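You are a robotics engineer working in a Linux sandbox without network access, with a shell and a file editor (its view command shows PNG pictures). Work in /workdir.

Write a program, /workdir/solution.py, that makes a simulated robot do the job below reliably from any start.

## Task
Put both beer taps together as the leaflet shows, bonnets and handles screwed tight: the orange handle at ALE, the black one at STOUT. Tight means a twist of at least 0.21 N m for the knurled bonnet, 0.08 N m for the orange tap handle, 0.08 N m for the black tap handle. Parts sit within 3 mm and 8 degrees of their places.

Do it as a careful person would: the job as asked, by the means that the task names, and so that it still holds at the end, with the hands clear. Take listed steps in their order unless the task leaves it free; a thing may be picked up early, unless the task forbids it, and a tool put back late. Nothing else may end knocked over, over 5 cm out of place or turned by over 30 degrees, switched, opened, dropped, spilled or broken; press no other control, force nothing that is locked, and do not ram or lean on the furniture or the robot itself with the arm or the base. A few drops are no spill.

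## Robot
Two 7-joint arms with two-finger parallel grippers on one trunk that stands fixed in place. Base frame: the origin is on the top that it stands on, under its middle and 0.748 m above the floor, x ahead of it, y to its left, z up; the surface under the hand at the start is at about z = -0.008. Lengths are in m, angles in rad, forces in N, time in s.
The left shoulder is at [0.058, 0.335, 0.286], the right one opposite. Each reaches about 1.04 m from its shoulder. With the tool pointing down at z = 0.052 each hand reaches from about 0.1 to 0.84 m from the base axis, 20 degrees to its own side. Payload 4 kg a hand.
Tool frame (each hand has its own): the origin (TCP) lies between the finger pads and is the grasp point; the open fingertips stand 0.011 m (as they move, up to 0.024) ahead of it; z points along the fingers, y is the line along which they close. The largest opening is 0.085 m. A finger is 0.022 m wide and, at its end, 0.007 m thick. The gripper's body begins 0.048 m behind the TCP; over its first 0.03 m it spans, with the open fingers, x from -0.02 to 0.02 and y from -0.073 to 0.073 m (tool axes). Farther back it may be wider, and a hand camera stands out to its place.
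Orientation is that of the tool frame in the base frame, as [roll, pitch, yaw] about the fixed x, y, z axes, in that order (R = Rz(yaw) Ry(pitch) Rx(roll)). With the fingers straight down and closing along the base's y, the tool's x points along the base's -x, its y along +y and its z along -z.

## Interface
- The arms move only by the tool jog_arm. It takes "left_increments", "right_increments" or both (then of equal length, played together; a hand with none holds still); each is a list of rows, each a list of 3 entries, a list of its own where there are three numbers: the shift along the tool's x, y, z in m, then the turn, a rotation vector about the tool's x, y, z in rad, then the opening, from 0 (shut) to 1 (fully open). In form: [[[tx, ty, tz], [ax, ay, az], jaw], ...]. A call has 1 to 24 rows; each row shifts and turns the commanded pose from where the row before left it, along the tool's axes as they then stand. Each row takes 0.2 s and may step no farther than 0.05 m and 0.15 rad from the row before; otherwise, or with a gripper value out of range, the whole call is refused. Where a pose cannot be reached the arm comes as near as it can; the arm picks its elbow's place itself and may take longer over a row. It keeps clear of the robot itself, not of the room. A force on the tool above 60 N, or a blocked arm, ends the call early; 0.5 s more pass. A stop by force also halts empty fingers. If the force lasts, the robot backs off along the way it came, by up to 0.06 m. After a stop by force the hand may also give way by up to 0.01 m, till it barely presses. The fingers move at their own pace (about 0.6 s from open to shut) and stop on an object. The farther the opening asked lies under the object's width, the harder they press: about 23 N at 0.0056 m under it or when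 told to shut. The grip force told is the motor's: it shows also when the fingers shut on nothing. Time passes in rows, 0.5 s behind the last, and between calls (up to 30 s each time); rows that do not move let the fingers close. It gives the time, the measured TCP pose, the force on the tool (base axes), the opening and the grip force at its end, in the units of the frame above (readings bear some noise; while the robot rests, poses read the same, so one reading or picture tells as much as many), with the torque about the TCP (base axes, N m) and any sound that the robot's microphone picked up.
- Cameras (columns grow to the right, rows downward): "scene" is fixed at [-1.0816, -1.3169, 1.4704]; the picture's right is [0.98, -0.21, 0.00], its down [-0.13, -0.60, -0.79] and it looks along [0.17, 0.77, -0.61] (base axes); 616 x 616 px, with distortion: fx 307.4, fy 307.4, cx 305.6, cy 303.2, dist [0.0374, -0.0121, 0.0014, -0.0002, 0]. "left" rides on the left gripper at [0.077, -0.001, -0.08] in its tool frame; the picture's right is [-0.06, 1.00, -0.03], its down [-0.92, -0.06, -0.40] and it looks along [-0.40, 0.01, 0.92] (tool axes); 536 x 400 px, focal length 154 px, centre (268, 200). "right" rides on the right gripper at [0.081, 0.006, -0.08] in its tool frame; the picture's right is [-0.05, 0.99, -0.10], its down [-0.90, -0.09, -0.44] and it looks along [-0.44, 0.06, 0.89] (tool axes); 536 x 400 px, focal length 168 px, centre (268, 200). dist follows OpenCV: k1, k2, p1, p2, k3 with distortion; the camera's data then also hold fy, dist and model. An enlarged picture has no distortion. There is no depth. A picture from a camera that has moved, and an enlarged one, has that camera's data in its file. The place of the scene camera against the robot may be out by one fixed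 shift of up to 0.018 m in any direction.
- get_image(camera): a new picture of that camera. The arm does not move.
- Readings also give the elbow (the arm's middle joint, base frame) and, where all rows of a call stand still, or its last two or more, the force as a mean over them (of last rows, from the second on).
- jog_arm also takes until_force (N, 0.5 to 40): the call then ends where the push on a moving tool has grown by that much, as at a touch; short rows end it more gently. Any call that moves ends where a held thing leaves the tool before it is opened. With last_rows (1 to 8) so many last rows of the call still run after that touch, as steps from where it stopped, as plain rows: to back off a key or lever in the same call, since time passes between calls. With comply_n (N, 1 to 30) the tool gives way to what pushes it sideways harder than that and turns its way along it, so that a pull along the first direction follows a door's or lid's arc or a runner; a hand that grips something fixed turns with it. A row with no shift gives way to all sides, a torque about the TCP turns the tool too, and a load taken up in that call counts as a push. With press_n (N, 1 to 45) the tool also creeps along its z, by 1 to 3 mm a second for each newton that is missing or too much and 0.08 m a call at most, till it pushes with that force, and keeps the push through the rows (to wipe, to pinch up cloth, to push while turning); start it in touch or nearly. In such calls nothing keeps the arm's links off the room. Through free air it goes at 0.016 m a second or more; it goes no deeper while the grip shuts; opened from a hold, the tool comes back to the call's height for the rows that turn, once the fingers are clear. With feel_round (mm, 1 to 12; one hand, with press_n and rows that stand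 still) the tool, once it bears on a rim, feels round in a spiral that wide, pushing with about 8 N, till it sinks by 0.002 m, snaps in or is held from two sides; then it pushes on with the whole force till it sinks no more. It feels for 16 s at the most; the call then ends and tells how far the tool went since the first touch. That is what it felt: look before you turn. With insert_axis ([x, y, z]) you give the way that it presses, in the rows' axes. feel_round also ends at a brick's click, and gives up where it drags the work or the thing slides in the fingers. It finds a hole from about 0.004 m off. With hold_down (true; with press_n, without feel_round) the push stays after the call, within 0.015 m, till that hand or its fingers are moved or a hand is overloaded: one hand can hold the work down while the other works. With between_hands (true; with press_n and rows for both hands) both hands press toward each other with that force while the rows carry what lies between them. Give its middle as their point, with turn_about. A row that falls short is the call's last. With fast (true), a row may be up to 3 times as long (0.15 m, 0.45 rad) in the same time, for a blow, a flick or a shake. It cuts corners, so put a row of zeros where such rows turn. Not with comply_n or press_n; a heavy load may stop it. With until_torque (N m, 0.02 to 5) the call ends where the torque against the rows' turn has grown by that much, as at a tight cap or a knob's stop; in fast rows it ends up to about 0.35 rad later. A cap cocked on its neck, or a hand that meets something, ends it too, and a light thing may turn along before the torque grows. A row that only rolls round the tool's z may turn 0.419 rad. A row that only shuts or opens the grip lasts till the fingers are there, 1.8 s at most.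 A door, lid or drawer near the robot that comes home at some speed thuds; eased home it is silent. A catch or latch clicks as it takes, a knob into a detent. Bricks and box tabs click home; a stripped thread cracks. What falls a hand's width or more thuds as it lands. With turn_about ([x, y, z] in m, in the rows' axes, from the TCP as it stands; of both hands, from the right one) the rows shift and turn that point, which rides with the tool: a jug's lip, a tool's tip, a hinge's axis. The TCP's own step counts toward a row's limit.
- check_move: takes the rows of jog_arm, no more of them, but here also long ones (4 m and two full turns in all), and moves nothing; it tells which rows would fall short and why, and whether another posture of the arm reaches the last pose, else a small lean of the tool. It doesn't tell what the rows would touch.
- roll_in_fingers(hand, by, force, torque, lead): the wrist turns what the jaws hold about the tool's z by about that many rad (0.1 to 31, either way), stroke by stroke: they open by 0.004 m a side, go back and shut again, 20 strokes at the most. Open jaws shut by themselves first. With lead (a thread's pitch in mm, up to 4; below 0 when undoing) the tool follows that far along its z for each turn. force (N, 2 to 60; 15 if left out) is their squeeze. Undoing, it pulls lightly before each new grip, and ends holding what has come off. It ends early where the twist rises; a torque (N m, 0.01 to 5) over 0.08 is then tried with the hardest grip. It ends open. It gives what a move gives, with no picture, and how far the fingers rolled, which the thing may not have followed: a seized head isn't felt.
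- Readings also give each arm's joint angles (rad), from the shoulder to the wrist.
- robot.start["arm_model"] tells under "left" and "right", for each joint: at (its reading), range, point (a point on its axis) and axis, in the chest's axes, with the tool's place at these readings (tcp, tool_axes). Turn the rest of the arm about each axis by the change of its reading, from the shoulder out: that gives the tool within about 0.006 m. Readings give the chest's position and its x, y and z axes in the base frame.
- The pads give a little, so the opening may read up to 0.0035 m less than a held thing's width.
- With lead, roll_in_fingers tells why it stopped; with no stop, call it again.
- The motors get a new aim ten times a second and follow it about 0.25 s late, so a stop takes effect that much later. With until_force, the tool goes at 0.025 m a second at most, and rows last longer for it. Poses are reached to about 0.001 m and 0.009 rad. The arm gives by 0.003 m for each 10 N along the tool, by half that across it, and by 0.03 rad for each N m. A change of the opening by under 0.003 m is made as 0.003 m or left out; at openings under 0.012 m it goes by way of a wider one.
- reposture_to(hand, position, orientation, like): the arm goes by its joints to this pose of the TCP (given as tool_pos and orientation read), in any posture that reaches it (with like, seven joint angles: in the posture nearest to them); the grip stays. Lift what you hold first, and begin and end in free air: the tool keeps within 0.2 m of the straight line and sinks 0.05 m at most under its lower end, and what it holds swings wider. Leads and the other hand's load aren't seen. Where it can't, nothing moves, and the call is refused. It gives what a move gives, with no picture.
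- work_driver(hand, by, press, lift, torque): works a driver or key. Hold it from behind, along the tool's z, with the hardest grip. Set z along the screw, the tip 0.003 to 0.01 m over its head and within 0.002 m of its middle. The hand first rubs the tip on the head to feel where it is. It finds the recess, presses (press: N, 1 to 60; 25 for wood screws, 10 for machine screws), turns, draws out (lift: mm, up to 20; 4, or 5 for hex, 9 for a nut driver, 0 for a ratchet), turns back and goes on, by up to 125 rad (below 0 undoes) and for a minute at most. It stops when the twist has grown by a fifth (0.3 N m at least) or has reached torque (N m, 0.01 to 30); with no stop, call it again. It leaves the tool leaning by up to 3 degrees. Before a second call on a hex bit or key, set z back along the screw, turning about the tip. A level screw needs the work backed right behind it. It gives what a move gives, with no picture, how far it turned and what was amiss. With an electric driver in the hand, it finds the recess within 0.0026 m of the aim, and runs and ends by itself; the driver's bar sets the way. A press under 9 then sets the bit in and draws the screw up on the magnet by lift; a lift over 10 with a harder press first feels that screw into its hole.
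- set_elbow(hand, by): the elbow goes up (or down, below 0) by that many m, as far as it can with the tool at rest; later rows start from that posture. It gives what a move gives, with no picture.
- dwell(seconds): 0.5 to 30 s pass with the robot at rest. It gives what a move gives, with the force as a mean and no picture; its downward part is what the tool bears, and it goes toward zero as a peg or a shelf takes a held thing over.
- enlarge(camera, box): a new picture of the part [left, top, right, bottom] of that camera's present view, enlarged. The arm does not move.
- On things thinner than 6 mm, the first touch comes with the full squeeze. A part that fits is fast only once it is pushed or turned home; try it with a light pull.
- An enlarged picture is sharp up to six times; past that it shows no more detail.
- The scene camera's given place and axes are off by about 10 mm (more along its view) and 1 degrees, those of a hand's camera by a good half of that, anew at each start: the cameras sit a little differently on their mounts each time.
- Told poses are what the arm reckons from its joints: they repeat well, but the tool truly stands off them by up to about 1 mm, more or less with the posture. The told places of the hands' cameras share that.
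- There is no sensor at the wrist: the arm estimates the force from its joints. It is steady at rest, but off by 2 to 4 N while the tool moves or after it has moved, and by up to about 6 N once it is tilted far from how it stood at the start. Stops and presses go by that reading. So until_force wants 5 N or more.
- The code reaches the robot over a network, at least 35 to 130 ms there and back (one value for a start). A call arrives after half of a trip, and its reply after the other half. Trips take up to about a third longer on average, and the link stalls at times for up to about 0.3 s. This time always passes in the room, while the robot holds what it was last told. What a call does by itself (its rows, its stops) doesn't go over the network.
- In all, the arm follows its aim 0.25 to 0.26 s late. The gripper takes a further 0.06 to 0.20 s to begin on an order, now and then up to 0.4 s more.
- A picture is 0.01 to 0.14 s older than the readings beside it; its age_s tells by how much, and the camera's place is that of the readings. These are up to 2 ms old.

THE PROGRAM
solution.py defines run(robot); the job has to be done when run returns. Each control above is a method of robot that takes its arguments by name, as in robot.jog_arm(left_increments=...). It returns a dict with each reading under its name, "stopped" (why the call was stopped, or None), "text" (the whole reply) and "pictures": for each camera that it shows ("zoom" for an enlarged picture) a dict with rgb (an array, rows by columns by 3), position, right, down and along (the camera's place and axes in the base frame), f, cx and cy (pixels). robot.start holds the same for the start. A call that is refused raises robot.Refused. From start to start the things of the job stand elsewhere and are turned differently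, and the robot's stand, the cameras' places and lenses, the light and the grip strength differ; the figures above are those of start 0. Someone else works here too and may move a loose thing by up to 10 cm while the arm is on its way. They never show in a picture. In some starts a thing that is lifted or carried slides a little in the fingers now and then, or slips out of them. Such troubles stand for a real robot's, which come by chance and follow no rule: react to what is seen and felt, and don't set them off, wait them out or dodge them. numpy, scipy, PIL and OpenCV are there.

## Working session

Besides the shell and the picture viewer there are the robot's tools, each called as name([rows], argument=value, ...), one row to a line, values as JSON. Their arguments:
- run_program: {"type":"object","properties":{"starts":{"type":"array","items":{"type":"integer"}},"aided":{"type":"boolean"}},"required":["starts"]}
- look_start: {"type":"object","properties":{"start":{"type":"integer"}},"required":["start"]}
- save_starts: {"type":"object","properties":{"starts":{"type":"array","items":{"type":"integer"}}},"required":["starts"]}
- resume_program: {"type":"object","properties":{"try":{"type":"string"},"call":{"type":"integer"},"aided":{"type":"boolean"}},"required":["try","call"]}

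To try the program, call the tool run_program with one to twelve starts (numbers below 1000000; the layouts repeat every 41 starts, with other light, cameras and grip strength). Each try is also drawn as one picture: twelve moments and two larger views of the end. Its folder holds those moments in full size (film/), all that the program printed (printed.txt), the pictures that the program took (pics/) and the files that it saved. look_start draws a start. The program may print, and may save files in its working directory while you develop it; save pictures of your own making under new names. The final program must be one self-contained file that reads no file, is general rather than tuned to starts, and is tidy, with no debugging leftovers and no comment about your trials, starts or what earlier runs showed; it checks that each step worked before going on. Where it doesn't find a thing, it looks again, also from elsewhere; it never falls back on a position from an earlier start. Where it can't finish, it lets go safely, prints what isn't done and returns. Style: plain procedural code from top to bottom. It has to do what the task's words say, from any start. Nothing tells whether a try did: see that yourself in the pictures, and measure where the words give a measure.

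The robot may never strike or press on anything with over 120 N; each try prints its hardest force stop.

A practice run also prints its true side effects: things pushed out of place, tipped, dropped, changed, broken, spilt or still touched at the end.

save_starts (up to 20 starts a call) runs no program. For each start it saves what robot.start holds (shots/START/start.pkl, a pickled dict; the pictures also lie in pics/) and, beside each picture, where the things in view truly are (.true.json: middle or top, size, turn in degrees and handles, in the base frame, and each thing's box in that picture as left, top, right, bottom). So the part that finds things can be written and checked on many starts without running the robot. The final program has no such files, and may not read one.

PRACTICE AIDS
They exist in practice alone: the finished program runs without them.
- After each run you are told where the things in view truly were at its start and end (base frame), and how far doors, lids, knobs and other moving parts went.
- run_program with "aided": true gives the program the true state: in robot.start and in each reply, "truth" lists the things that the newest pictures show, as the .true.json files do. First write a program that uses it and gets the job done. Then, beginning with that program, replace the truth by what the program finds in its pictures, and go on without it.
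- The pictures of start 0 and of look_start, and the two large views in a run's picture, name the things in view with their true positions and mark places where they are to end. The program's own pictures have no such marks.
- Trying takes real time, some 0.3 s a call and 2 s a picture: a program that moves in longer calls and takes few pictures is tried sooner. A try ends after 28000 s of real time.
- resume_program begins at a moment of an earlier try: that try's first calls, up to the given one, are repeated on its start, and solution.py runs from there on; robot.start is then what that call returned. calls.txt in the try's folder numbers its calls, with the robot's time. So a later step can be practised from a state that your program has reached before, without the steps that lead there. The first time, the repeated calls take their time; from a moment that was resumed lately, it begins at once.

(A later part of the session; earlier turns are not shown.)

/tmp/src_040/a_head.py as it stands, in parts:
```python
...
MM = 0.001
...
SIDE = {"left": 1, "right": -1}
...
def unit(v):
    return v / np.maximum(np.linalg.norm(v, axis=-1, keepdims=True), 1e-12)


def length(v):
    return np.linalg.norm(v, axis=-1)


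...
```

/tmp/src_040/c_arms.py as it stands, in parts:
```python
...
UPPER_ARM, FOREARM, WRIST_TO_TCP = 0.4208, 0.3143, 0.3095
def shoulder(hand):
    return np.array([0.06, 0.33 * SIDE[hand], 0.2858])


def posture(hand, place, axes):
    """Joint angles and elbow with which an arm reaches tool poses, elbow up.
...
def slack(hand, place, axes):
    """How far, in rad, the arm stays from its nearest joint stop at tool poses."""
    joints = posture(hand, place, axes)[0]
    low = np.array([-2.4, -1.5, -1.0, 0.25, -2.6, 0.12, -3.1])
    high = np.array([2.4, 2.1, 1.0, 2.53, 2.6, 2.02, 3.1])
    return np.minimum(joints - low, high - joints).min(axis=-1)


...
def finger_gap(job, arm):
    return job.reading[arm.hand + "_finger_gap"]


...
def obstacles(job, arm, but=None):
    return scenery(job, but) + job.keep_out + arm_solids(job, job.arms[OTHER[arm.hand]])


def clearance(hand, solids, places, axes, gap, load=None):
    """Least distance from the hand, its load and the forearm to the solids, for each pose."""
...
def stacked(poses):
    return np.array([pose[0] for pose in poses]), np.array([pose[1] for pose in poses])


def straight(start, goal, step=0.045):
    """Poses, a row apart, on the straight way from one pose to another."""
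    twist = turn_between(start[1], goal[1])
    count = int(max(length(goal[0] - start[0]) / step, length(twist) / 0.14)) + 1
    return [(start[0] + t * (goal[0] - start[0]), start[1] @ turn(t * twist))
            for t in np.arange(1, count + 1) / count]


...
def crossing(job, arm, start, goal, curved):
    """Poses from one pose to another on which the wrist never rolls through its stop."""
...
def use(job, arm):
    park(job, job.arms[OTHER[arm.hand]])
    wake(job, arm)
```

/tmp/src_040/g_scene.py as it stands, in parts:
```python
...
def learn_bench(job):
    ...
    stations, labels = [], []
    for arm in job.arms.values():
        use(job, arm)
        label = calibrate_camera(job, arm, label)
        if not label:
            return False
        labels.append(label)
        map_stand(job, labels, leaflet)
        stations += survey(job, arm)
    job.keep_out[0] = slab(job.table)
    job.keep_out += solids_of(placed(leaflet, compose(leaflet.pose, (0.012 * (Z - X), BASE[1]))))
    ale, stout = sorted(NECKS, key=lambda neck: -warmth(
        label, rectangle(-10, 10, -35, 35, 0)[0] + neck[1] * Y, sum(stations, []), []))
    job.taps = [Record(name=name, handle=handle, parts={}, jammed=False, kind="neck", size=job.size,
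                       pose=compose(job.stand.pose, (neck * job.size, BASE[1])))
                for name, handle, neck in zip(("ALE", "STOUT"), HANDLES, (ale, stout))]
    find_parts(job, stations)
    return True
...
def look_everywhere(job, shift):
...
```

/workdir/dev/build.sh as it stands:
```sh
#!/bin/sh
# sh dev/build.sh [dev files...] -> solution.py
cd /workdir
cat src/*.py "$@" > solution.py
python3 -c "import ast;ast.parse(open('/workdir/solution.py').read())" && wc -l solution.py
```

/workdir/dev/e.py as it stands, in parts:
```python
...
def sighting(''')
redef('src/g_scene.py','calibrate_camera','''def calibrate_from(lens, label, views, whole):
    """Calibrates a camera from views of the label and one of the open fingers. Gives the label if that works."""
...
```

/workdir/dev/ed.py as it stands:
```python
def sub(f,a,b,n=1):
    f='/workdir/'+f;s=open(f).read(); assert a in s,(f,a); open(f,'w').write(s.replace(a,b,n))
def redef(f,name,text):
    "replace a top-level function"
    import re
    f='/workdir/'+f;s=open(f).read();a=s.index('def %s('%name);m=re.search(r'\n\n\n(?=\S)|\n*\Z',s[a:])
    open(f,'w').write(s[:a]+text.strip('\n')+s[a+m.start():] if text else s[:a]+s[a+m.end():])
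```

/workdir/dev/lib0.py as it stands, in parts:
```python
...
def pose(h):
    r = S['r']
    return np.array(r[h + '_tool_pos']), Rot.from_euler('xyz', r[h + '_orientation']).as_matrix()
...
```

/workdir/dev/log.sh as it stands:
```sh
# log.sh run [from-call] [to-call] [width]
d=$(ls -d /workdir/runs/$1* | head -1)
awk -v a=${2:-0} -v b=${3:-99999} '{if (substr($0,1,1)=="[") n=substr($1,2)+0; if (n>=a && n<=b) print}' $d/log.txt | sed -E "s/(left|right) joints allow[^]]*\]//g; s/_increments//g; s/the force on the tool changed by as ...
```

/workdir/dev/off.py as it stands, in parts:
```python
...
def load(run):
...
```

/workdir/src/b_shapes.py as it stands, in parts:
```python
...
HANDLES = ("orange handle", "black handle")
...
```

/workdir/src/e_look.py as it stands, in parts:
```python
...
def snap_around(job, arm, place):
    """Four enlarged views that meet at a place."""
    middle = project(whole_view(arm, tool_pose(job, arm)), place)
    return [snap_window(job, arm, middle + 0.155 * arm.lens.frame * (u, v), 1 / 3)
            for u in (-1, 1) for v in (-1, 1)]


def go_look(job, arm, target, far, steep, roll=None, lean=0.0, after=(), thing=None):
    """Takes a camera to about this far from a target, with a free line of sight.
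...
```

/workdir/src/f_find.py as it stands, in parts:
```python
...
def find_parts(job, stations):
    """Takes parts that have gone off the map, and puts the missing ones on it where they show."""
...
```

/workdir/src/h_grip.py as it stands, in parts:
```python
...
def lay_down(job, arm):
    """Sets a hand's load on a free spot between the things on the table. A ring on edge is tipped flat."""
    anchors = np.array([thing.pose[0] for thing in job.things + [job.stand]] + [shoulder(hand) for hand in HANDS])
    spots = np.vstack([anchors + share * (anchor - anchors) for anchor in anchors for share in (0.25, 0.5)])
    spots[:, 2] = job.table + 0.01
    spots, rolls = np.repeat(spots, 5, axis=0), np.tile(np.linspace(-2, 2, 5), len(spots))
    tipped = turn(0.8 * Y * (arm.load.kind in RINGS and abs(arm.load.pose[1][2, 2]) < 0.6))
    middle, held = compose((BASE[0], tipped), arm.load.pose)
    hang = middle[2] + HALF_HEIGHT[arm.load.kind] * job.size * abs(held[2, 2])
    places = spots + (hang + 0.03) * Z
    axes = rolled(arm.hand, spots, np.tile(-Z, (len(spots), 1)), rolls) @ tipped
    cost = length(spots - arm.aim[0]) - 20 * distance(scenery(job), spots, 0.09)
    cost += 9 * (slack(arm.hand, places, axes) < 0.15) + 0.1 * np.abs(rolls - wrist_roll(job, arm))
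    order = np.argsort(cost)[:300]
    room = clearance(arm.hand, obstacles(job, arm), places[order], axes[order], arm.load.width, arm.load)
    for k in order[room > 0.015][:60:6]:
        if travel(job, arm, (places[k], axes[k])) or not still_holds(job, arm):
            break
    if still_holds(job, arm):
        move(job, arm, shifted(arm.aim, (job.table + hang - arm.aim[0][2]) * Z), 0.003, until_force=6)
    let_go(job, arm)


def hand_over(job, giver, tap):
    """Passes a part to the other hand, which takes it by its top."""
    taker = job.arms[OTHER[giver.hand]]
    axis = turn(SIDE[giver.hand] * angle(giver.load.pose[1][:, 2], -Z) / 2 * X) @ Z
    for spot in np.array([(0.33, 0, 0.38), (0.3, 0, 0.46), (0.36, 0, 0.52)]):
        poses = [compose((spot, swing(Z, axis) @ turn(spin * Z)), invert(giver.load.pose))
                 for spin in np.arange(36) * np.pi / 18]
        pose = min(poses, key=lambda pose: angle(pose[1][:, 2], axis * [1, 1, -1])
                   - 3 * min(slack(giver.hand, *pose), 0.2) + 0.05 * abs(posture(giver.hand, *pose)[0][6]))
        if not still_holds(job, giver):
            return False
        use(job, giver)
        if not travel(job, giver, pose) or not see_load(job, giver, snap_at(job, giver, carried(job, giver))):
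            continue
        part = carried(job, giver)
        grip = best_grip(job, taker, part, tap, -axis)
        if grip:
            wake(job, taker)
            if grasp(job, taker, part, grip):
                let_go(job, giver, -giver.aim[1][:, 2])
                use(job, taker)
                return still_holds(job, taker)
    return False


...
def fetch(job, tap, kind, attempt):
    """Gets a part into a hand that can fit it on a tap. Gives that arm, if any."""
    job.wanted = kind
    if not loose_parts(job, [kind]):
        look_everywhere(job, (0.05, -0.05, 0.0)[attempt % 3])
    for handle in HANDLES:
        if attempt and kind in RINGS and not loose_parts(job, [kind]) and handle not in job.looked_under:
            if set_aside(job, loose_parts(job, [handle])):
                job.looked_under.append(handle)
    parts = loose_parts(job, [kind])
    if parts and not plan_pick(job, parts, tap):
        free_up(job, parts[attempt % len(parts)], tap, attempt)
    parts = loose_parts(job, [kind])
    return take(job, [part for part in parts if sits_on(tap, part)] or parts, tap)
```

```bash
cd /workdir && cat > /tmp/e41.py <<'EOF'
import sys; sys.path.insert(0,'dev')
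from ed import *
redef('src/g_scene.py','survey','''def round_stand(job, shift=0.0):
    return [job.stand.pose[0] + job.stand.pose[1] @ [x + shift, y * (1 + 3 * shift) + shift, 0]
            for x in (-0.02, 0.2) for y in (-0.32, 0, 0.32)]


def survey(job, arm, places):
    """Views from over those three of six places that lie on an arm's side."""
    places = sorted(places, key=lambda place: SIDE[arm.hand] * place[1])
    return [snap_around(job, arm, place) for place in places[3:] if go_look(job, arm, place, 0.41, 0)]
''')
sub('src/g_scene.py','stations += survey(job, arm)\n','stations += survey(job, arm, round_stand(job))\n')
redef('src/g_scene.py','look_everywhere','''def look_everywhere(job, attempt):
    """Looks over the bench again, or round the arms' columns: from other stations at each attempt."""
    round_columns = [np.array([x, side * y, job.table])
                     for x, y in ((0.06, 0.16), (0.08, 0.5), (0.35, 0.48)) for side in (1, -1)]
    places = (round_stand(job, 0.05), round_columns, round_stand(job, -0.05))[attempt % 3]
    stations = []
    for arm in sorted(job.arms.values(), key=lambda arm: arm.parked):
        use(job, arm)
        stations += survey(job, arm, places)
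    if stations:
        find_parts(job, stations)
''')
sub('src/h_grip.py','look_everywhere(job, (0.05, -0.05, 0.0)[attempt % 3])','look_everywhere(job, attempt)')
EOF
python3 /tmp/e41.py; grep -n "def look_everywhere" -A14 src/g_scene.py; grep -n "def round_stand" -B4 -A12 src/g_scene.py; sh dev/log.sh 040_start17 345 358 260; sh dev/log.sh 040_start27 330 342 260
```

```text
149:def look_everywhere(job, attempt):
150-    """Looks over the bench again, or round the arms' columns: from other stations at each attempt."""
151-    round_columns = [np.array([x, side * y, job.table])
152-                     for x, y in ((0.06, 0.16), (0.08, 0.5), (0.35, 0.48)) for side in (1, -1)]
153-    places = (round_stand(job, 0.05), round_columns, round_stand(job, -0.05))[attempt % 3]
154-    stations = []
155-    for arm in sorted(job.arms.values(), key=lambda arm: arm.parked):
156-        use(job, arm)
157-        stations += survey(job, arm, places)
158-    if stations:
159-        find_parts(job, stations)
160-
161-
68-            return seen
69-    return None
70-
71-
72:def round_stand(job, shift=0.0):
73-    return [job.stand.pose[0] + job.stand.pose[1] @ [x + shift, y * (1 + 3 * shift) + shift, 0]
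74-            for x in (-0.02, 0.2) for y in (-0.32, 0, 0.32)]
75-
76-
77-def survey(job, arm, places):
78-    """Views from over those three of six places that lie on an arm's side."""
79-    places = sorted(places, key=lambda place: SIDE[arm.hand] * place[1])
80-    return [snap_around(job, arm, place) for place in places[3:] if go_look(job, arm, place, 0.41, 0)]
81-
82-
83-def find_stand(job, arm):
84-    """Looks over the bench from high up till the label shows, and finds the leaflet behind it."""
[345 536] . {right: 2} p [0.2239, 0.3344, 0.0267] F [0.0, 2.1, -0.2] M [-0.25, -0.21, 0.01] gap 0.0456 0.2 el5 | 
[346 537] . {right: 2} p [0.225, 0.3345, 0.0254] F [2.2, 0.9, 1.3] M [-0.07, 0.13, -0.01] gap 0.0456 0.0 el5 | 
[347 538] . {right: 2} p [0.225, 0.3347, 0.0257] F [2.2, 0.8, 1.2] M [-0.06, 0.14, 0.0] gap 0.0456 0.0 el5 | 
[348 539] . {right: 2} p [0.225, 0.3346, 0.0256] F [1.8, -0.2, 1.5] M [0.15, 0.14, -0.04] gap 0.0313 40.2 el5 | 
[348 539] > grasp -> True 
[349 542] . {right: 9} p [0.2244, 0.3343, 0.0814] F [2.1, 0.8, -0.9] M [0.04, 0.24, 0.11] gap 0.0313 40.7 el5 | 
[350 542] > fit_load -> <bonnet p [224.2 335.1 62.6] z [ 0.004 -0.002 1. ] score 0.68 seen 0.9> moved [0.3 0.5 0. ] turn 0
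[350 542] > pick -> True 
[351 543] . set_elbow {hand: right, by: 0.1} p [0.2244, 0.3343, 0.0813] F [3.7, 1.4, -0.9] M [-0.12, 0.45, 0.03] gap 0.0313 41.0 el3 | 
[352 543] check right hand would fall short: row 5, 6 (row 5: joint 4 at its end (1 is at the shoulder); short by 0.031 m and 0.0 rad; another posture of the arm reaches the last pose)
[353 543] check right hand would fall short: row 5, 6 (row 5: joint 4 at its end (1 is at the shoulder); short by 0.031 m and 0.0 rad; another posture of the arm reaches the last pose)
[353 543] > NO TRAVEL line_up right [0.2244 0.3343 0.0813] [ 0.2766 -0.0445 0.1908] [ 0.0028 0.0049 -1. ]
[353 543] > line_up right STOUT [0. 0. 0.] -> False (<bonnet p [ 0.6 0.5 18.8] z [-0.004 0.004 -1. ] score 0.70 seen 1.0>, rise -31.0)
[353 543] > put_on right STOUT -> False 
[353 543] > NO TRAVEL lay_down right [0.2244 0.3343 0.0813] [0.06 0.165 0.0653] [ 0. 0. -1.]
[353 543] > NO TRAVEL lay_down right [0.2244 0.3343 0.0813] [0.1186 0.1597 0.0653] [ 0. 0. -1.]
[354 543] check right hand would fall short: row 5, 6 (row 5: joint 4 at its end (1 is at the shoulder); short by 0.031 m and 0.0 rad; another posture of the arm reaches the last pose)
[355 543] check right hand would fall short: row 5, 6 (row 5: joint 4 at its end (1 is at the shoulder); short by 0.031 m and 0.0 rad; another posture of the arm reaches the last pose)
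[355 543] > NO TRAVEL lay_down right [0.2244 0.3343 0.0813] [0.1693 0.2041 0.0653] [ 0. 0. -1.]
[356 543] check right hand would fall short: row 3, 4, 5 (row 3: joint 4 at its end (1 is at the shoulder); short by 0.031 m and 0.0 rad; another posture of the arm reaches the last pose)
[357 543] check right hand would fall short: row 3, 4, 5 (row 3: joint 4 at its end (1 is at the shoulder); short by 0.031 m and 0.0 rad; another posture of the arm reaches the last pose)
[358 543] check right hand would fall short: row 3, 4, 5, 6, 7 (row 3: joint 4 at its end (1 is at the shoulder); short by 0.031 m and 0.0 rad; another posture of the arm reaches the last pose)
[358 543] > NO TRAVEL lay_down right [0.2244 0.3343 0.0813] [0.1696 0.2047 0.0653] [ 0. 0. -1.]
[330 550] . {right: 18} p [0.2262, 0.2098, 0.1071] F [1.1, -1.4, 0.0] M [0.26, 0.21, -0.03] gap 0.0196 0.1 el6 | 
[332 551] . set_elbow {hand: right, by: 0.1} p [0.2263, 0.2096, 0.1074] F [0.8, -2.3, -2.2] M [0.34, 0.18, -0.04] gap 0.0196 0.1 el3 | 
[334 554] . {right: 10} p [0.2137, 0.3412, 0.105] F [0.8, -2.3, -1.8] M [0.21, 0.15, 0.01] gap 0.0196 0.1 el4 | 
[335 554] > inspect right <bonnet p [172.2 337.1 -0.8] z [0. 0. 1.] score 0.59 seen 2.8> -> True 
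[335 554] > plan_pick -> right <bonnet p [172.2 337.1 -0.8] z [0. 0. 1.] score 0.59 seen 2.8> <grip p [177. 338. 18.] z [-0.25 -0.07 -0.97] gap 42 cost 1.62> 
[336 554] check right hand would fall short: row 4, 5, 6, 7, 8, 9, 10, 11, 12, 13, 14, 15 (row 4: joint 4 at its end (1 is at the shoulder); short by 0.011 m and 0.087 rad; another posture of the arm reaches the last pose)
[337 554] check right hand would fall short: row 3, 4, 5, 6, 7, 8, 9, 10, 11, 12, 13, 14, 15, 16, 17 (row 3: joint 4 at its end (1 is at the shoulder); short by 0.004 m and 0.017 rad; another posture of the arm reaches the last pose)
[338 554] check right hand would fall short: row 4, 5, 6, 7, 8, 9, 10, 11, 12, 13, 14, 15, 16, 17, 18, 19 (row 4: joint 4 at its end (1 is at the shoulder); short by 0.014 m and 0.105 rad; another posture of the arm reaches the last pose)
[338 554] > NO TRAVEL grasp right [0.2131 0.3408 0.1049] [0.1771 0.3384 0.0732] [-0.25 -0.067 -0.9659]
[338 554] > grasp -> False 
[338 554] > pick -> False 
[338 554] > plan_pick -> left <bonnet p [172.2 337.1 -0.8] z [0. 0. 1.] score 0.59 seen 2.8> <grip p [176. 337. 20.] z [-0.5 0. -0.87] gap 42 cost 3.91> 
[338 554] > plan_pick -> left <bonnet p [172.2 337.1 -0.8] z [0. 0. 1.] score 0.59 seen 2.8> <grip p [176. 337. 20.] z [-0.5 0. -0.87] gap 42 cost 3.91> 
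[340 561] . {right: 22} p [0.3288, -0.2208, 0.3874] F [2.4, 0.1, -0.8] M [-0.03, 0.28, -0.01] gap 0.0425 0.0 el1 | 
[341 563] . reposture_to {hand: right, position: [0.31, -0.33, 0.7], like: [0.0, -0.402, 0.0, 1.075, -0.0, 1.683, -0.0], orientation: [3.142, -0.785, 0.0]} p [0.3101, -0.33, 0.7001] F [1.7, -2.0, -1.7] M [0.34, -0.22, -0.07] gap 0.0425 0.0 el1 | 
[342 565] . reposture_to {hand: left, position: [0.33, 0.22, 0.39], like: [0.387, -0.054, -0.0, 1.645, 0.0, 1.55, 0.0], orientation: [3.142, 0.0, -0.387]} p [0.3296, 0.2196, 0.3898] F [-0.4, 1.2, 1.1] M [-0.07, -0.13, -0.04] gap 0.0481 0.1 el0 | 
```

```bash
cd /workdir && cat dev/spy.py dev/full.py dev/one.py dev/sum.sh dev/state.py; cat dev/drop.py
```

```text
# ================= development harness
import pickle, time, traceback, sys
np.set_printoptions(precision=4, suppress=True, linewidth=200)
SPY = Record(calls=0, file=None, truth={}, views=[], job=None, t0=time.process_time(), clock=0)
def log(*a):
    if SPY.file is None: SPY.file = open('log.txt', 'w')
    SPY.file.write('[%d %.0f cpu%.0f] ' % (SPY.calls, SPY.clock, time.process_time() - SPY.t0) + ' '.join(str(x) for x in a) + '\n'); SPY.file.flush()
class Spy:
    def __init__(s, robot): s.r = robot; s.start = robot.start; s.Refused = robot.Refused
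    def __getattr__(s, name):
        def call(**kw):
            SPY.calls += 1
            short = {k: (len(v) if 'increments' in k else np.round(v, 3).tolist() if isinstance(v, (list, float)) else v) for k, v in kw.items()}
            try: r = getattr(s.r, name)(**kw)
            except s.Refused as e:
                log('  REFUSED', name, short, e); raise
            SPY.clock = r.get('clock', SPY.clock)
            if 'truth' in r: SPY.last_truth = r['truth']
            if name == 'check_move':
                if 'fall short' in r['text']: log('  check', r['text'][:260].replace('\n', ' '))
            elif name not in ('enlarge', 'get_image'):
                h = kw.get('hand') or ('left' if 'left_increments' in kw else 'right')
                extra = [l for l in r['text'].split('\n') if l and not l.startswith(('left', 'right', 'chest', 'clock'))]
                log('  .', name, short, 'p', r[h + '_tool_pos'], 'F', r[h + '_wrist_force'], 'M', r[h + '_moment'], 'gap', r[h + '_finger_gap'], r[h + '_gripper_force'], 'el%.0f' % (100 * length(posture(h, np.array(r[h + '_tool_pos']), Rotation.from_euler('xyz', r[h + '_orientation']).as_matrix())[1] - r[h + '_elbow'])), '|', ' '.join(extra)[:400])
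            return r
        return call
_make_view = make_view
def make_view(picture, lens, blockers):
    v = _make_view(picture, lens, blockers); v.call = SPY.calls
    SPY.views.append(dict(call=SPY.calls, f=v.f, centre=v.centre, tool=v.tool, lens=lens, blockers=blockers, truth=getattr(SPY, 'last_truth', None)))
    return v
def checkpoint(job, name=''):
    def strip(x, memo):
        if id(x) in memo: return memo[id(x)]
        if isinstance(x, Record):
            y = memo[id(x)] = Record()
            for k, v in vars(x).items():
                if k not in ('robot', 'image', 'rgb', 'first_views'): setattr(y, k, strip(v, memo))
            return y
        if isinstance(x, (list, tuple)): return type(x)(strip(v, memo) for v in x)
        if isinstance(x, dict): return {k: strip(v, memo) for k, v in x.items() if k != 'pictures'}
        return x
    pickle.dump(strip(job, {}), open('state%d.pkl' % SPY.calls, 'wb')); log('CHECKPOINT', SPY.calls, name)
def show(t):
    a = t.pose[1]
    return '%s p %s z %s yaw %.1f size %.3f score %.2f seen %.1f' % (t.kind, (t.pose[0] * 1000).round(1), a[:, 2].round(3), np.degrees(np.arctan2(a[1, 0], a[0, 0])), t.size * 1000, getattr(t, 'score', 0), getattr(t, 'seen', 0))
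def truths(*names):
    return [(t['name'], t['centre'], t.get('yaw'), t.get('tilt')) for t in getattr(SPY, 'last_truth', []) if any(n in t['name'] for n in names)]
_run = run
def run(robot):
    robot = Spy(robot)
    try:
        if 'STATE' in globals():
            import base64
            import zlib
            STATE_CALL, job = min([(c, pickle.loads(zlib.decompress(base64.b64decode(s)))) for c, s in STATE], key=lambda p: sum(length(np.subtract(p[1].reading[h + '_tool_pos'], robot.start[h + '_tool_pos'])) for h in HANDS))
            job.robot = robot; vars(job).setdefault('empty_places', []); SPY.calls = STATE_CALL
        else:
            job = new_job(robot); SPY.views.clear()
        SPY.job = job
        test(job)
    except Exception:
        log(traceback.format_exc()); print(traceback.format_exc().splitlines()[-1])
    pickle.dump(SPY.views, open('views.pkl', 'wb'))
    if SPY.job: checkpoint(SPY.job, 'end')
def brief(x):
    if isinstance(x, Record):
        if hasattr(x, 'arms'): return ''
        if hasattr(x, 'hand'): return x.hand
        if hasattr(x, 'parts'): return x.name
        if hasattr(x, 'kind'): return '<' + show(x) + '>'
        if hasattr(x, 'way'): return '<grip p %s z %s gap %.0f cost %.2f>' % ((x.pose[0] * 1000).round(0), x.pose[1][:, 2].round(2), x.gap * 1000, getattr(x, 'cost', 0))
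        if hasattr(x, 'grip'): return '%s %s %s' % (x.arm.hand, brief(x.part), brief(x.grip))
        return ''
    if isinstance(x, list): return '[%d]' % len(x)
    return str(x).replace('\n', '')
def traced(name, after=None, args=True):
    f = globals()[name]
    def g(*a, **k):
        r = f(*a, **k)
        log('>', name, ' '.join(brief(x) for x in a) if args else '', '->', brief(r), after(r, *a) if after else '')
        return r
    globals()[name] = g
_fit = fit
def fit(*a, **k):
    r = _fit(*a, **k)
    who = sys._getframe(1).f_code.co_name
    if who in ('grasp', 'line_up', 'see_load'):
        ax = a[1][0].tool[1]
        log('   fit', who, r.kind, 'moved', ((r.pose[0] - a[0].pose[0]) @ ax * 1000).round(1), 'turn', np.degrees(np.cross(a[0].pose[1][:, 2], r.pose[1][:, 2]) @ ax).round(1), 'score %.2f seen %.2f' % (r.score, r.seen))
    return r
_fit_about = fit_about
def fit_about(thing, step, *how):
    r = _fit_about(thing, step, *how)
    if sys._getframe(1).f_code.co_name == 'see_mouth':
        log('   fit line_up', r.kind, 'moved', ((r.pose[0] - thing.pose[0]) @ how[0][0].tool[1] * 1000).round(1), 'score %.2f seen %.2f' % (r.score, r.seen), 'WEAK' * int(r.score < 0.33))
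    return r
def the_map(job): return ''.join('\n      ' + show(t) for t in job.things)
traced('plan_pick', args=False); traced('inspect'); traced('grasp', args=False); traced('pick', args=False); traced('hand_over'); traced('lay_down'); traced('tidy_up'); traced('set_aside'); traced('drag_out')
traced('put_on');traced('lower');traced('fit_load', lambda r, p, v: 'moved %s turn %.0f' % (((r.pose[0] - p.pose[0]) @ v.tool[1] * 1000).round(1), np.degrees(angle(r.pose[1][:, 2], p.pose[1][:, 2]))) + (' SLID' if length(r.pose[0] - p.pose[0]) > 0.002 or r.score < 0.45 else ''), args=False); traced('find_slot', lambda r, job, arm, tap: arm.load and '%.1f' % (1000 * rise(tap, carried(job, arm))))
traced('line_up', lambda r, job, arm, tap, aside: arm.load and (brief(arm.load), 'rise %.1f' % (1000 * rise(tap, carried(job, arm)))))
traced('see_on_tap', lambda r, job, arm, tap, kind: r and 'rise %.1f off %s' % (1000 * rise(tap, r), ((r.pose[0] - tap.pose[0])[:2] * 1000).round(1)))
traced('tighten', lambda *a: _borne()); traced('roll_part', lambda r, job, *a: job.reading.get('fingers rolled')); traced('calibrate_camera', lambda r, *a: r and r.misfit, args=False); traced('find_parts', lambda r, job, st: the_map(job))
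_travel = travel
def travel(job, arm, goal, onward=()):
    r = _travel(job, arm, goal, onward)
    if not r: log('> NO TRAVEL', sys._getframe(1).f_code.co_name, arm.hand, arm.aim[0], goal[0], goal[1][:, 2])
    return r
_jog = jog
BORNE = []
def jog(job, arm, poses, **k):
    m, f = job.reading[arm.hand + '_moment'][2], job.reading[arm.hand + '_gripper_force']
    r = _jog(job, arm, poses, **k)
    if sys._getframe(1).f_code.co_name == 'roll' and arm.gap and f > 5: BORNE.append(round(m - job.reading[arm.hand + '_moment'][2], 2)); SPY.grip = f
    if r and 'as was asked' not in r: log('> STOP', sys._getframe(1).f_code.co_name, sys._getframe(2).f_code.co_name, r)
    return r
def _borne(*a):
    o = '%s grip %.0f' % (BORNE, getattr(SPY, 'grip', 0)); BORNE.clear(); return o
_install = install
def install(job, tap, kind):
    if kind in tap.parts: return True
    checkpoint(job, 'INSTALL %s %s' % (tap.name, kind))
    return _install(job, tap, kind)
_fetch = fetch
def fetch(job, tap, kind, attempt):
    if attempt > globals().get('MAX_ATTEMPT', 9): raise RuntimeError('too many attempts')
    return _fetch(job, tap, kind, attempt)
def test(job):
    if job.taps or learn_bench(job): assemble(job)
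    stand_clear(job); report(job)
_install1 = install
def install(job, tap, kind):
    return True if kind in tap.parts else _install1(job, tap, kind) and False
# sum.sh RUN : anomalies of all starts of a run
for d in /workdir/runs/$1*; do b=$(basename $d); echo "== $b $(tail -1 $d/log.txt)"
sh /workdir/dev/log.sh $b 0 99999 ${2:-170} | grep -E "INSTALL|WEAK|lower.*False|SLID|DROP|False|NO TRAVEL|STOP|Error|REFUSED|tighten|see_on_tap.*None|plan_pick -> None|lay_down|drag_out|set_aside|sound|heard|thud|crack|line_up.*[12]\.\]? .*->" | grep -v "pick -> False\|NO TRAVEL line_up\|put_on.*False\|raise Runtime" | uniq | awk '/INSTALL/{h=$5" "$6; next} /tighten/{sub(/.*-> [-0-9.e]*/,""); gsub(/0\./,"."); gsub(/, /," "); t=t $0; next} {if (h) print "  #" h; h=""; print} END{print t}'
done
import sys,base64,glob,zlib
# state.py run call [run call ...] -> dev/_state.py ; the spy picks the state whose tool poses match robot.start
a=sys.argv[1:];S=[]
for r,c in zip(a[::2],a[1::2]):
    d=glob.glob(f'/workdir/runs/{r}*')[0]
    S.append((int(c),base64.b64encode(zlib.compress(open(f'{d}/state{c}.pkl','rb').read())).decode()))
open('/workdir/dev/_state.py','w').write('\nSTATE=%r\n'%S)
DROPPED = set(); RNG = None
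_jog2 = jog
def jog(job, arm, poses, **k):
    global RNG
    if RNG is None: RNG = np.random.default_rng(int(1e6 * abs(job.arms['left'].lens.told[0][0])))
    if sys._getframe(1).f_code.co_name == 'travel' and arm.load:
        key = sum(len(t.parts) for t in job.taps)
        if key not in DROPPED:
            DROPPED.add(key)
            if RNG.random() < 0.5:
                _jog2(job, arm, poses[:RNG.integers(1, len(poses) - 1)])
                arm.gap = arm.load.width + 0.006; _jog2(job, arm, [arm.aim] * 2)
                arm.gap = 0; _jog2(job, arm, [arm.aim] * 2)
                log('> DROP', arm.load.kind, arm.aim[0])
                return 'dropped'
    return _jog2(job, arm, poses, **k)
```

```bash
cd /workdir && cat > /tmp/e42.py <<'EOF'
import sys; sys.path.insert(0,'dev')
from ed import *
sub('src/c_arms.py','low = np.array([-2.4, -1.5, -1.0, 0.25, -2.6, 0.12, -3.1])','low = np.array([-2.4, -1.5, -1.0, 0.4, -2.6, 0.12, -3.1])')
redef('src/c_arms.py','routes','''def lifted(hand, pose, height):
    """A pose raised to a height, and drawn in where the arm is too short for that."""
    place = pose[0] + max(height - pose[0][2], 0) * Z
    span = place - WRIST_TO_TCP * pose[1][:, 2] - shoulder(hand)
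    too_far = length(span[:2]) - np.sqrt(max(0.717 ** 2 - span[2] ** 2, 0))
    return place - max(too_far, 0) * unit(span * [1, 1, 0]), pose[1]


def routes(job, arm, goal):
    """Ways to a pose, up, across and down, that clear everything; the lowest first."""
    solids = obstacles(job, arm)
    gap = max(arm.gap, finger_gap(job, arm))

    def room(poses):
        return clearance(arm.hand, solids, *stacked(poses), gap, arm.load).min()

    tight = min(room([arm.aim, goal]) - 1.5 * MM, 5 * MM)
    for height in np.arange(np.clip(min(arm.aim[0][2], goal[0][2]), 0.1, 0.5), 0.56, 0.045):
        up, over = (lifted(arm.hand, pose, height) for pose in (arm.aim, goal))
        rise, fall = straight(arm.aim, up, 0.01), straight(over, goal, 0.01)
        if room(rise + fall) < tight:
            continue
        for curved in (0, 0.001, 0.08, -0.08):
            across = crossing(job, arm, up, over, curved)
            if not across:
                continue
            bends = posture(arm.hand, *stacked(across))[0][:, 3]
            between = [pose for a, b in zip([up] + across, across) for pose in straight(a, b, 0.012)]
            if bends.min() > 0.38 and bends.max() < 2.52 and room(between) > 12 * MM:
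                yield straight(arm.aim, up) + across + straight(over, goal)
''')
sub('src/h_grip.py','''    for spot in np.array([(0.33, 0, 0.38), (0.3, 0, 0.46), (0.36, 0, 0.52)]):
''','''    spots = np.array([(0.33, 0, 0.24), (0.33, 0, 0.38), (0.3, 0, 0.46), (0.36, 0, 0.52)])
    for spot in spots[giver.load.kind in HANDLES:]:
''')
sub('src/h_grip.py','''    spots[:, 2] = job.table + 0.01
''','''    spots = spots[spots[:, 0] > 0.12] * [1, 1, 0] + (job.table + 0.01) * Z
''')
EOF
python3 /tmp/e42.py; sh dev/log.sh 040_start21 0 99999 200 | grep -n "hand_over\|INSTALL\|lay_down\|tidy" | head -20; cat dev/off.py | head -60
```

```text
56:[105 132] CHECKPOINT 105 INSTALL ALE lever
133:[186 264] CHECKPOINT 186 INSTALL STOUT lever
165:[218 309] > hand_over left STOUT -> True 
274:[354 482] > tidy_up left -> None 
297:[376 537] > lay_down left -> None 
315:[395 548] > tidy_up left -> None 
378:[476 690] > lay_down right -> None 
403:[498 708] > tidy_up right -> None 
import glob,pickle,time,sys,os,json
for f in sorted(glob.glob('/workdir/src/*.py')): exec(compile(open(f).read(),f,'exec'))
np.set_printoptions(precision=4,suppress=True,linewidth=170)
def load(run):
    d=pickle.load(open(f'{run}/data.pkl','rb'))
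    files=[f for f in sorted(glob.glob(f'{run}/pics/*.png')) if '/000_' not in f]
    assert len(files)==len(d['pics'])
    lens={};views=[]
    for f,c in zip(files,d['pics']):
        c['rgb']=cv2.imread(f)[...,::-1].copy();h=c['hand']
        if h not in lens:
            t=compose(invert((c['p'],c['R'])),(c['position'],np.column_stack([c[k] for k in('right','down','along')])))
            lens[h]=Record(told=t,pose=t)
        v=make_view(c,lens[h],[]);v.tag=c['tag'];v.hand=h;views.append(v)
    return d,lens,views
def draw(view,things,half=None,out=260,solids=[],dots=True):
    P=[]
    for t in things:
        e=edges_near(view,t,0.001,solids)
        if e: P.append(np.c_[e.pixels,pull(e,0.25*MM)[1]])
    if not P: return None
    P=np.vstack(P);c=(P[:,:2].min(0)+P[:,:2].max(0))/2
    half=half or np.ptp(P[:,:2],axis=0).max()*0.65+6
    k=out/2/half
    im=cv2.warpAffine(view.rgb[...,::-1],np.array([[k,0,out/2-k*c[0]],[0,k,out/2-k*c[1]]]),(out,out),flags=cv2.INTER_CUBIC)
    im=(255*(im/255.)**0.7).astype(np.uint8)
    if dots:
      for u,v,w in P:
        x,y=int(round(out/2+k*(u-c[0]))),int(round(out/2+k*(v-c[1])))
        if 0<=x<out-1 and 0<=y<out-1: im[y:y+2,x:x+2]=(255,255,0) if w>0.25 else (255,0,255)
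    return im
def mosaic(ims,cols,name='v.png'):
    ims=[i for i in ims if i is not None]
    while len(ims)%cols: ims.append(0*ims[0])
    cv2.imwrite('/workdir/'+name,np.vstack([np.hstack(ims[i:i+cols]) for i in range(0,len(ims),cols)]))
def calib_all(d,lens,views):
    L,a=d['label'];out={}
    for h in HANDS:
        V=[v for v in views if v.hand==h and v.tag=='calib']
        t=Record(kind='label',pose=(L,turn(Z*a)),size=MM)
        for it in range(2):
            S=[]
            for v in V:
                u=fit(t,[v],0.012 if it==0 else 0.003,[.01,.01,.01,0,0,.1,0])
                u=fit(u,[v],0.002,[.01,.01,.01,0.02,0.02,.1,0]);S.append((v,u))
            t=calibrate(lens[h],S)
        out[h]=t
    return out
def plane(v,o,ex,ey,x0,x1,y0,y1,res,grid=5):
    "picture of the plane o+x*ex+y*ey (mm), y up"
    xs=np.arange(x0,x1,res);ys=np.arange(y1,y0,-res)
    P=o+(xs[None,:,None]*ex+ys[:,None,None]*ey)*MM
    im=cv2.remap(v.rgb[...,::-1],project(v,P).astype(np.float32),None,cv2.INTER_CUBIC)
    im=(255*(im/255.)**0.6).astype(np.uint8)
    if grid:
      for x in range(int(np.ceil(x0/grid))*grid,int(x1),grid):
        for y in range(int(np.ceil(y0/grid))*grid,int(y1),grid):
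            p=(int(round((x-x0)/res)),int(round((y1-y)/res)))
            cv2.circle(im,p,1,(255,255,0),-1)
            if x-grid<x0 and y%(2*grid)==0: cv2.putText(im,str(y),p,0,.35,(255,255,0))
```

```bash
cd /workdir && python3 - <<'EOF'
import sys; sys.path.insert(0,'dev')
from ed import *
sub('src/h_grip.py','for spot in spots[giver.load.kind in HANDLES:]:','for spot in spots[1:] if giver.load.kind in HANDLES else spots:')
EOF
sh dev/build.sh dev/spy.py dev/full.py; python3 -m pyflakes solution.py 2>&1 | head
```

```text
2126 solution.py
python3.13: No module named pyflakes
```

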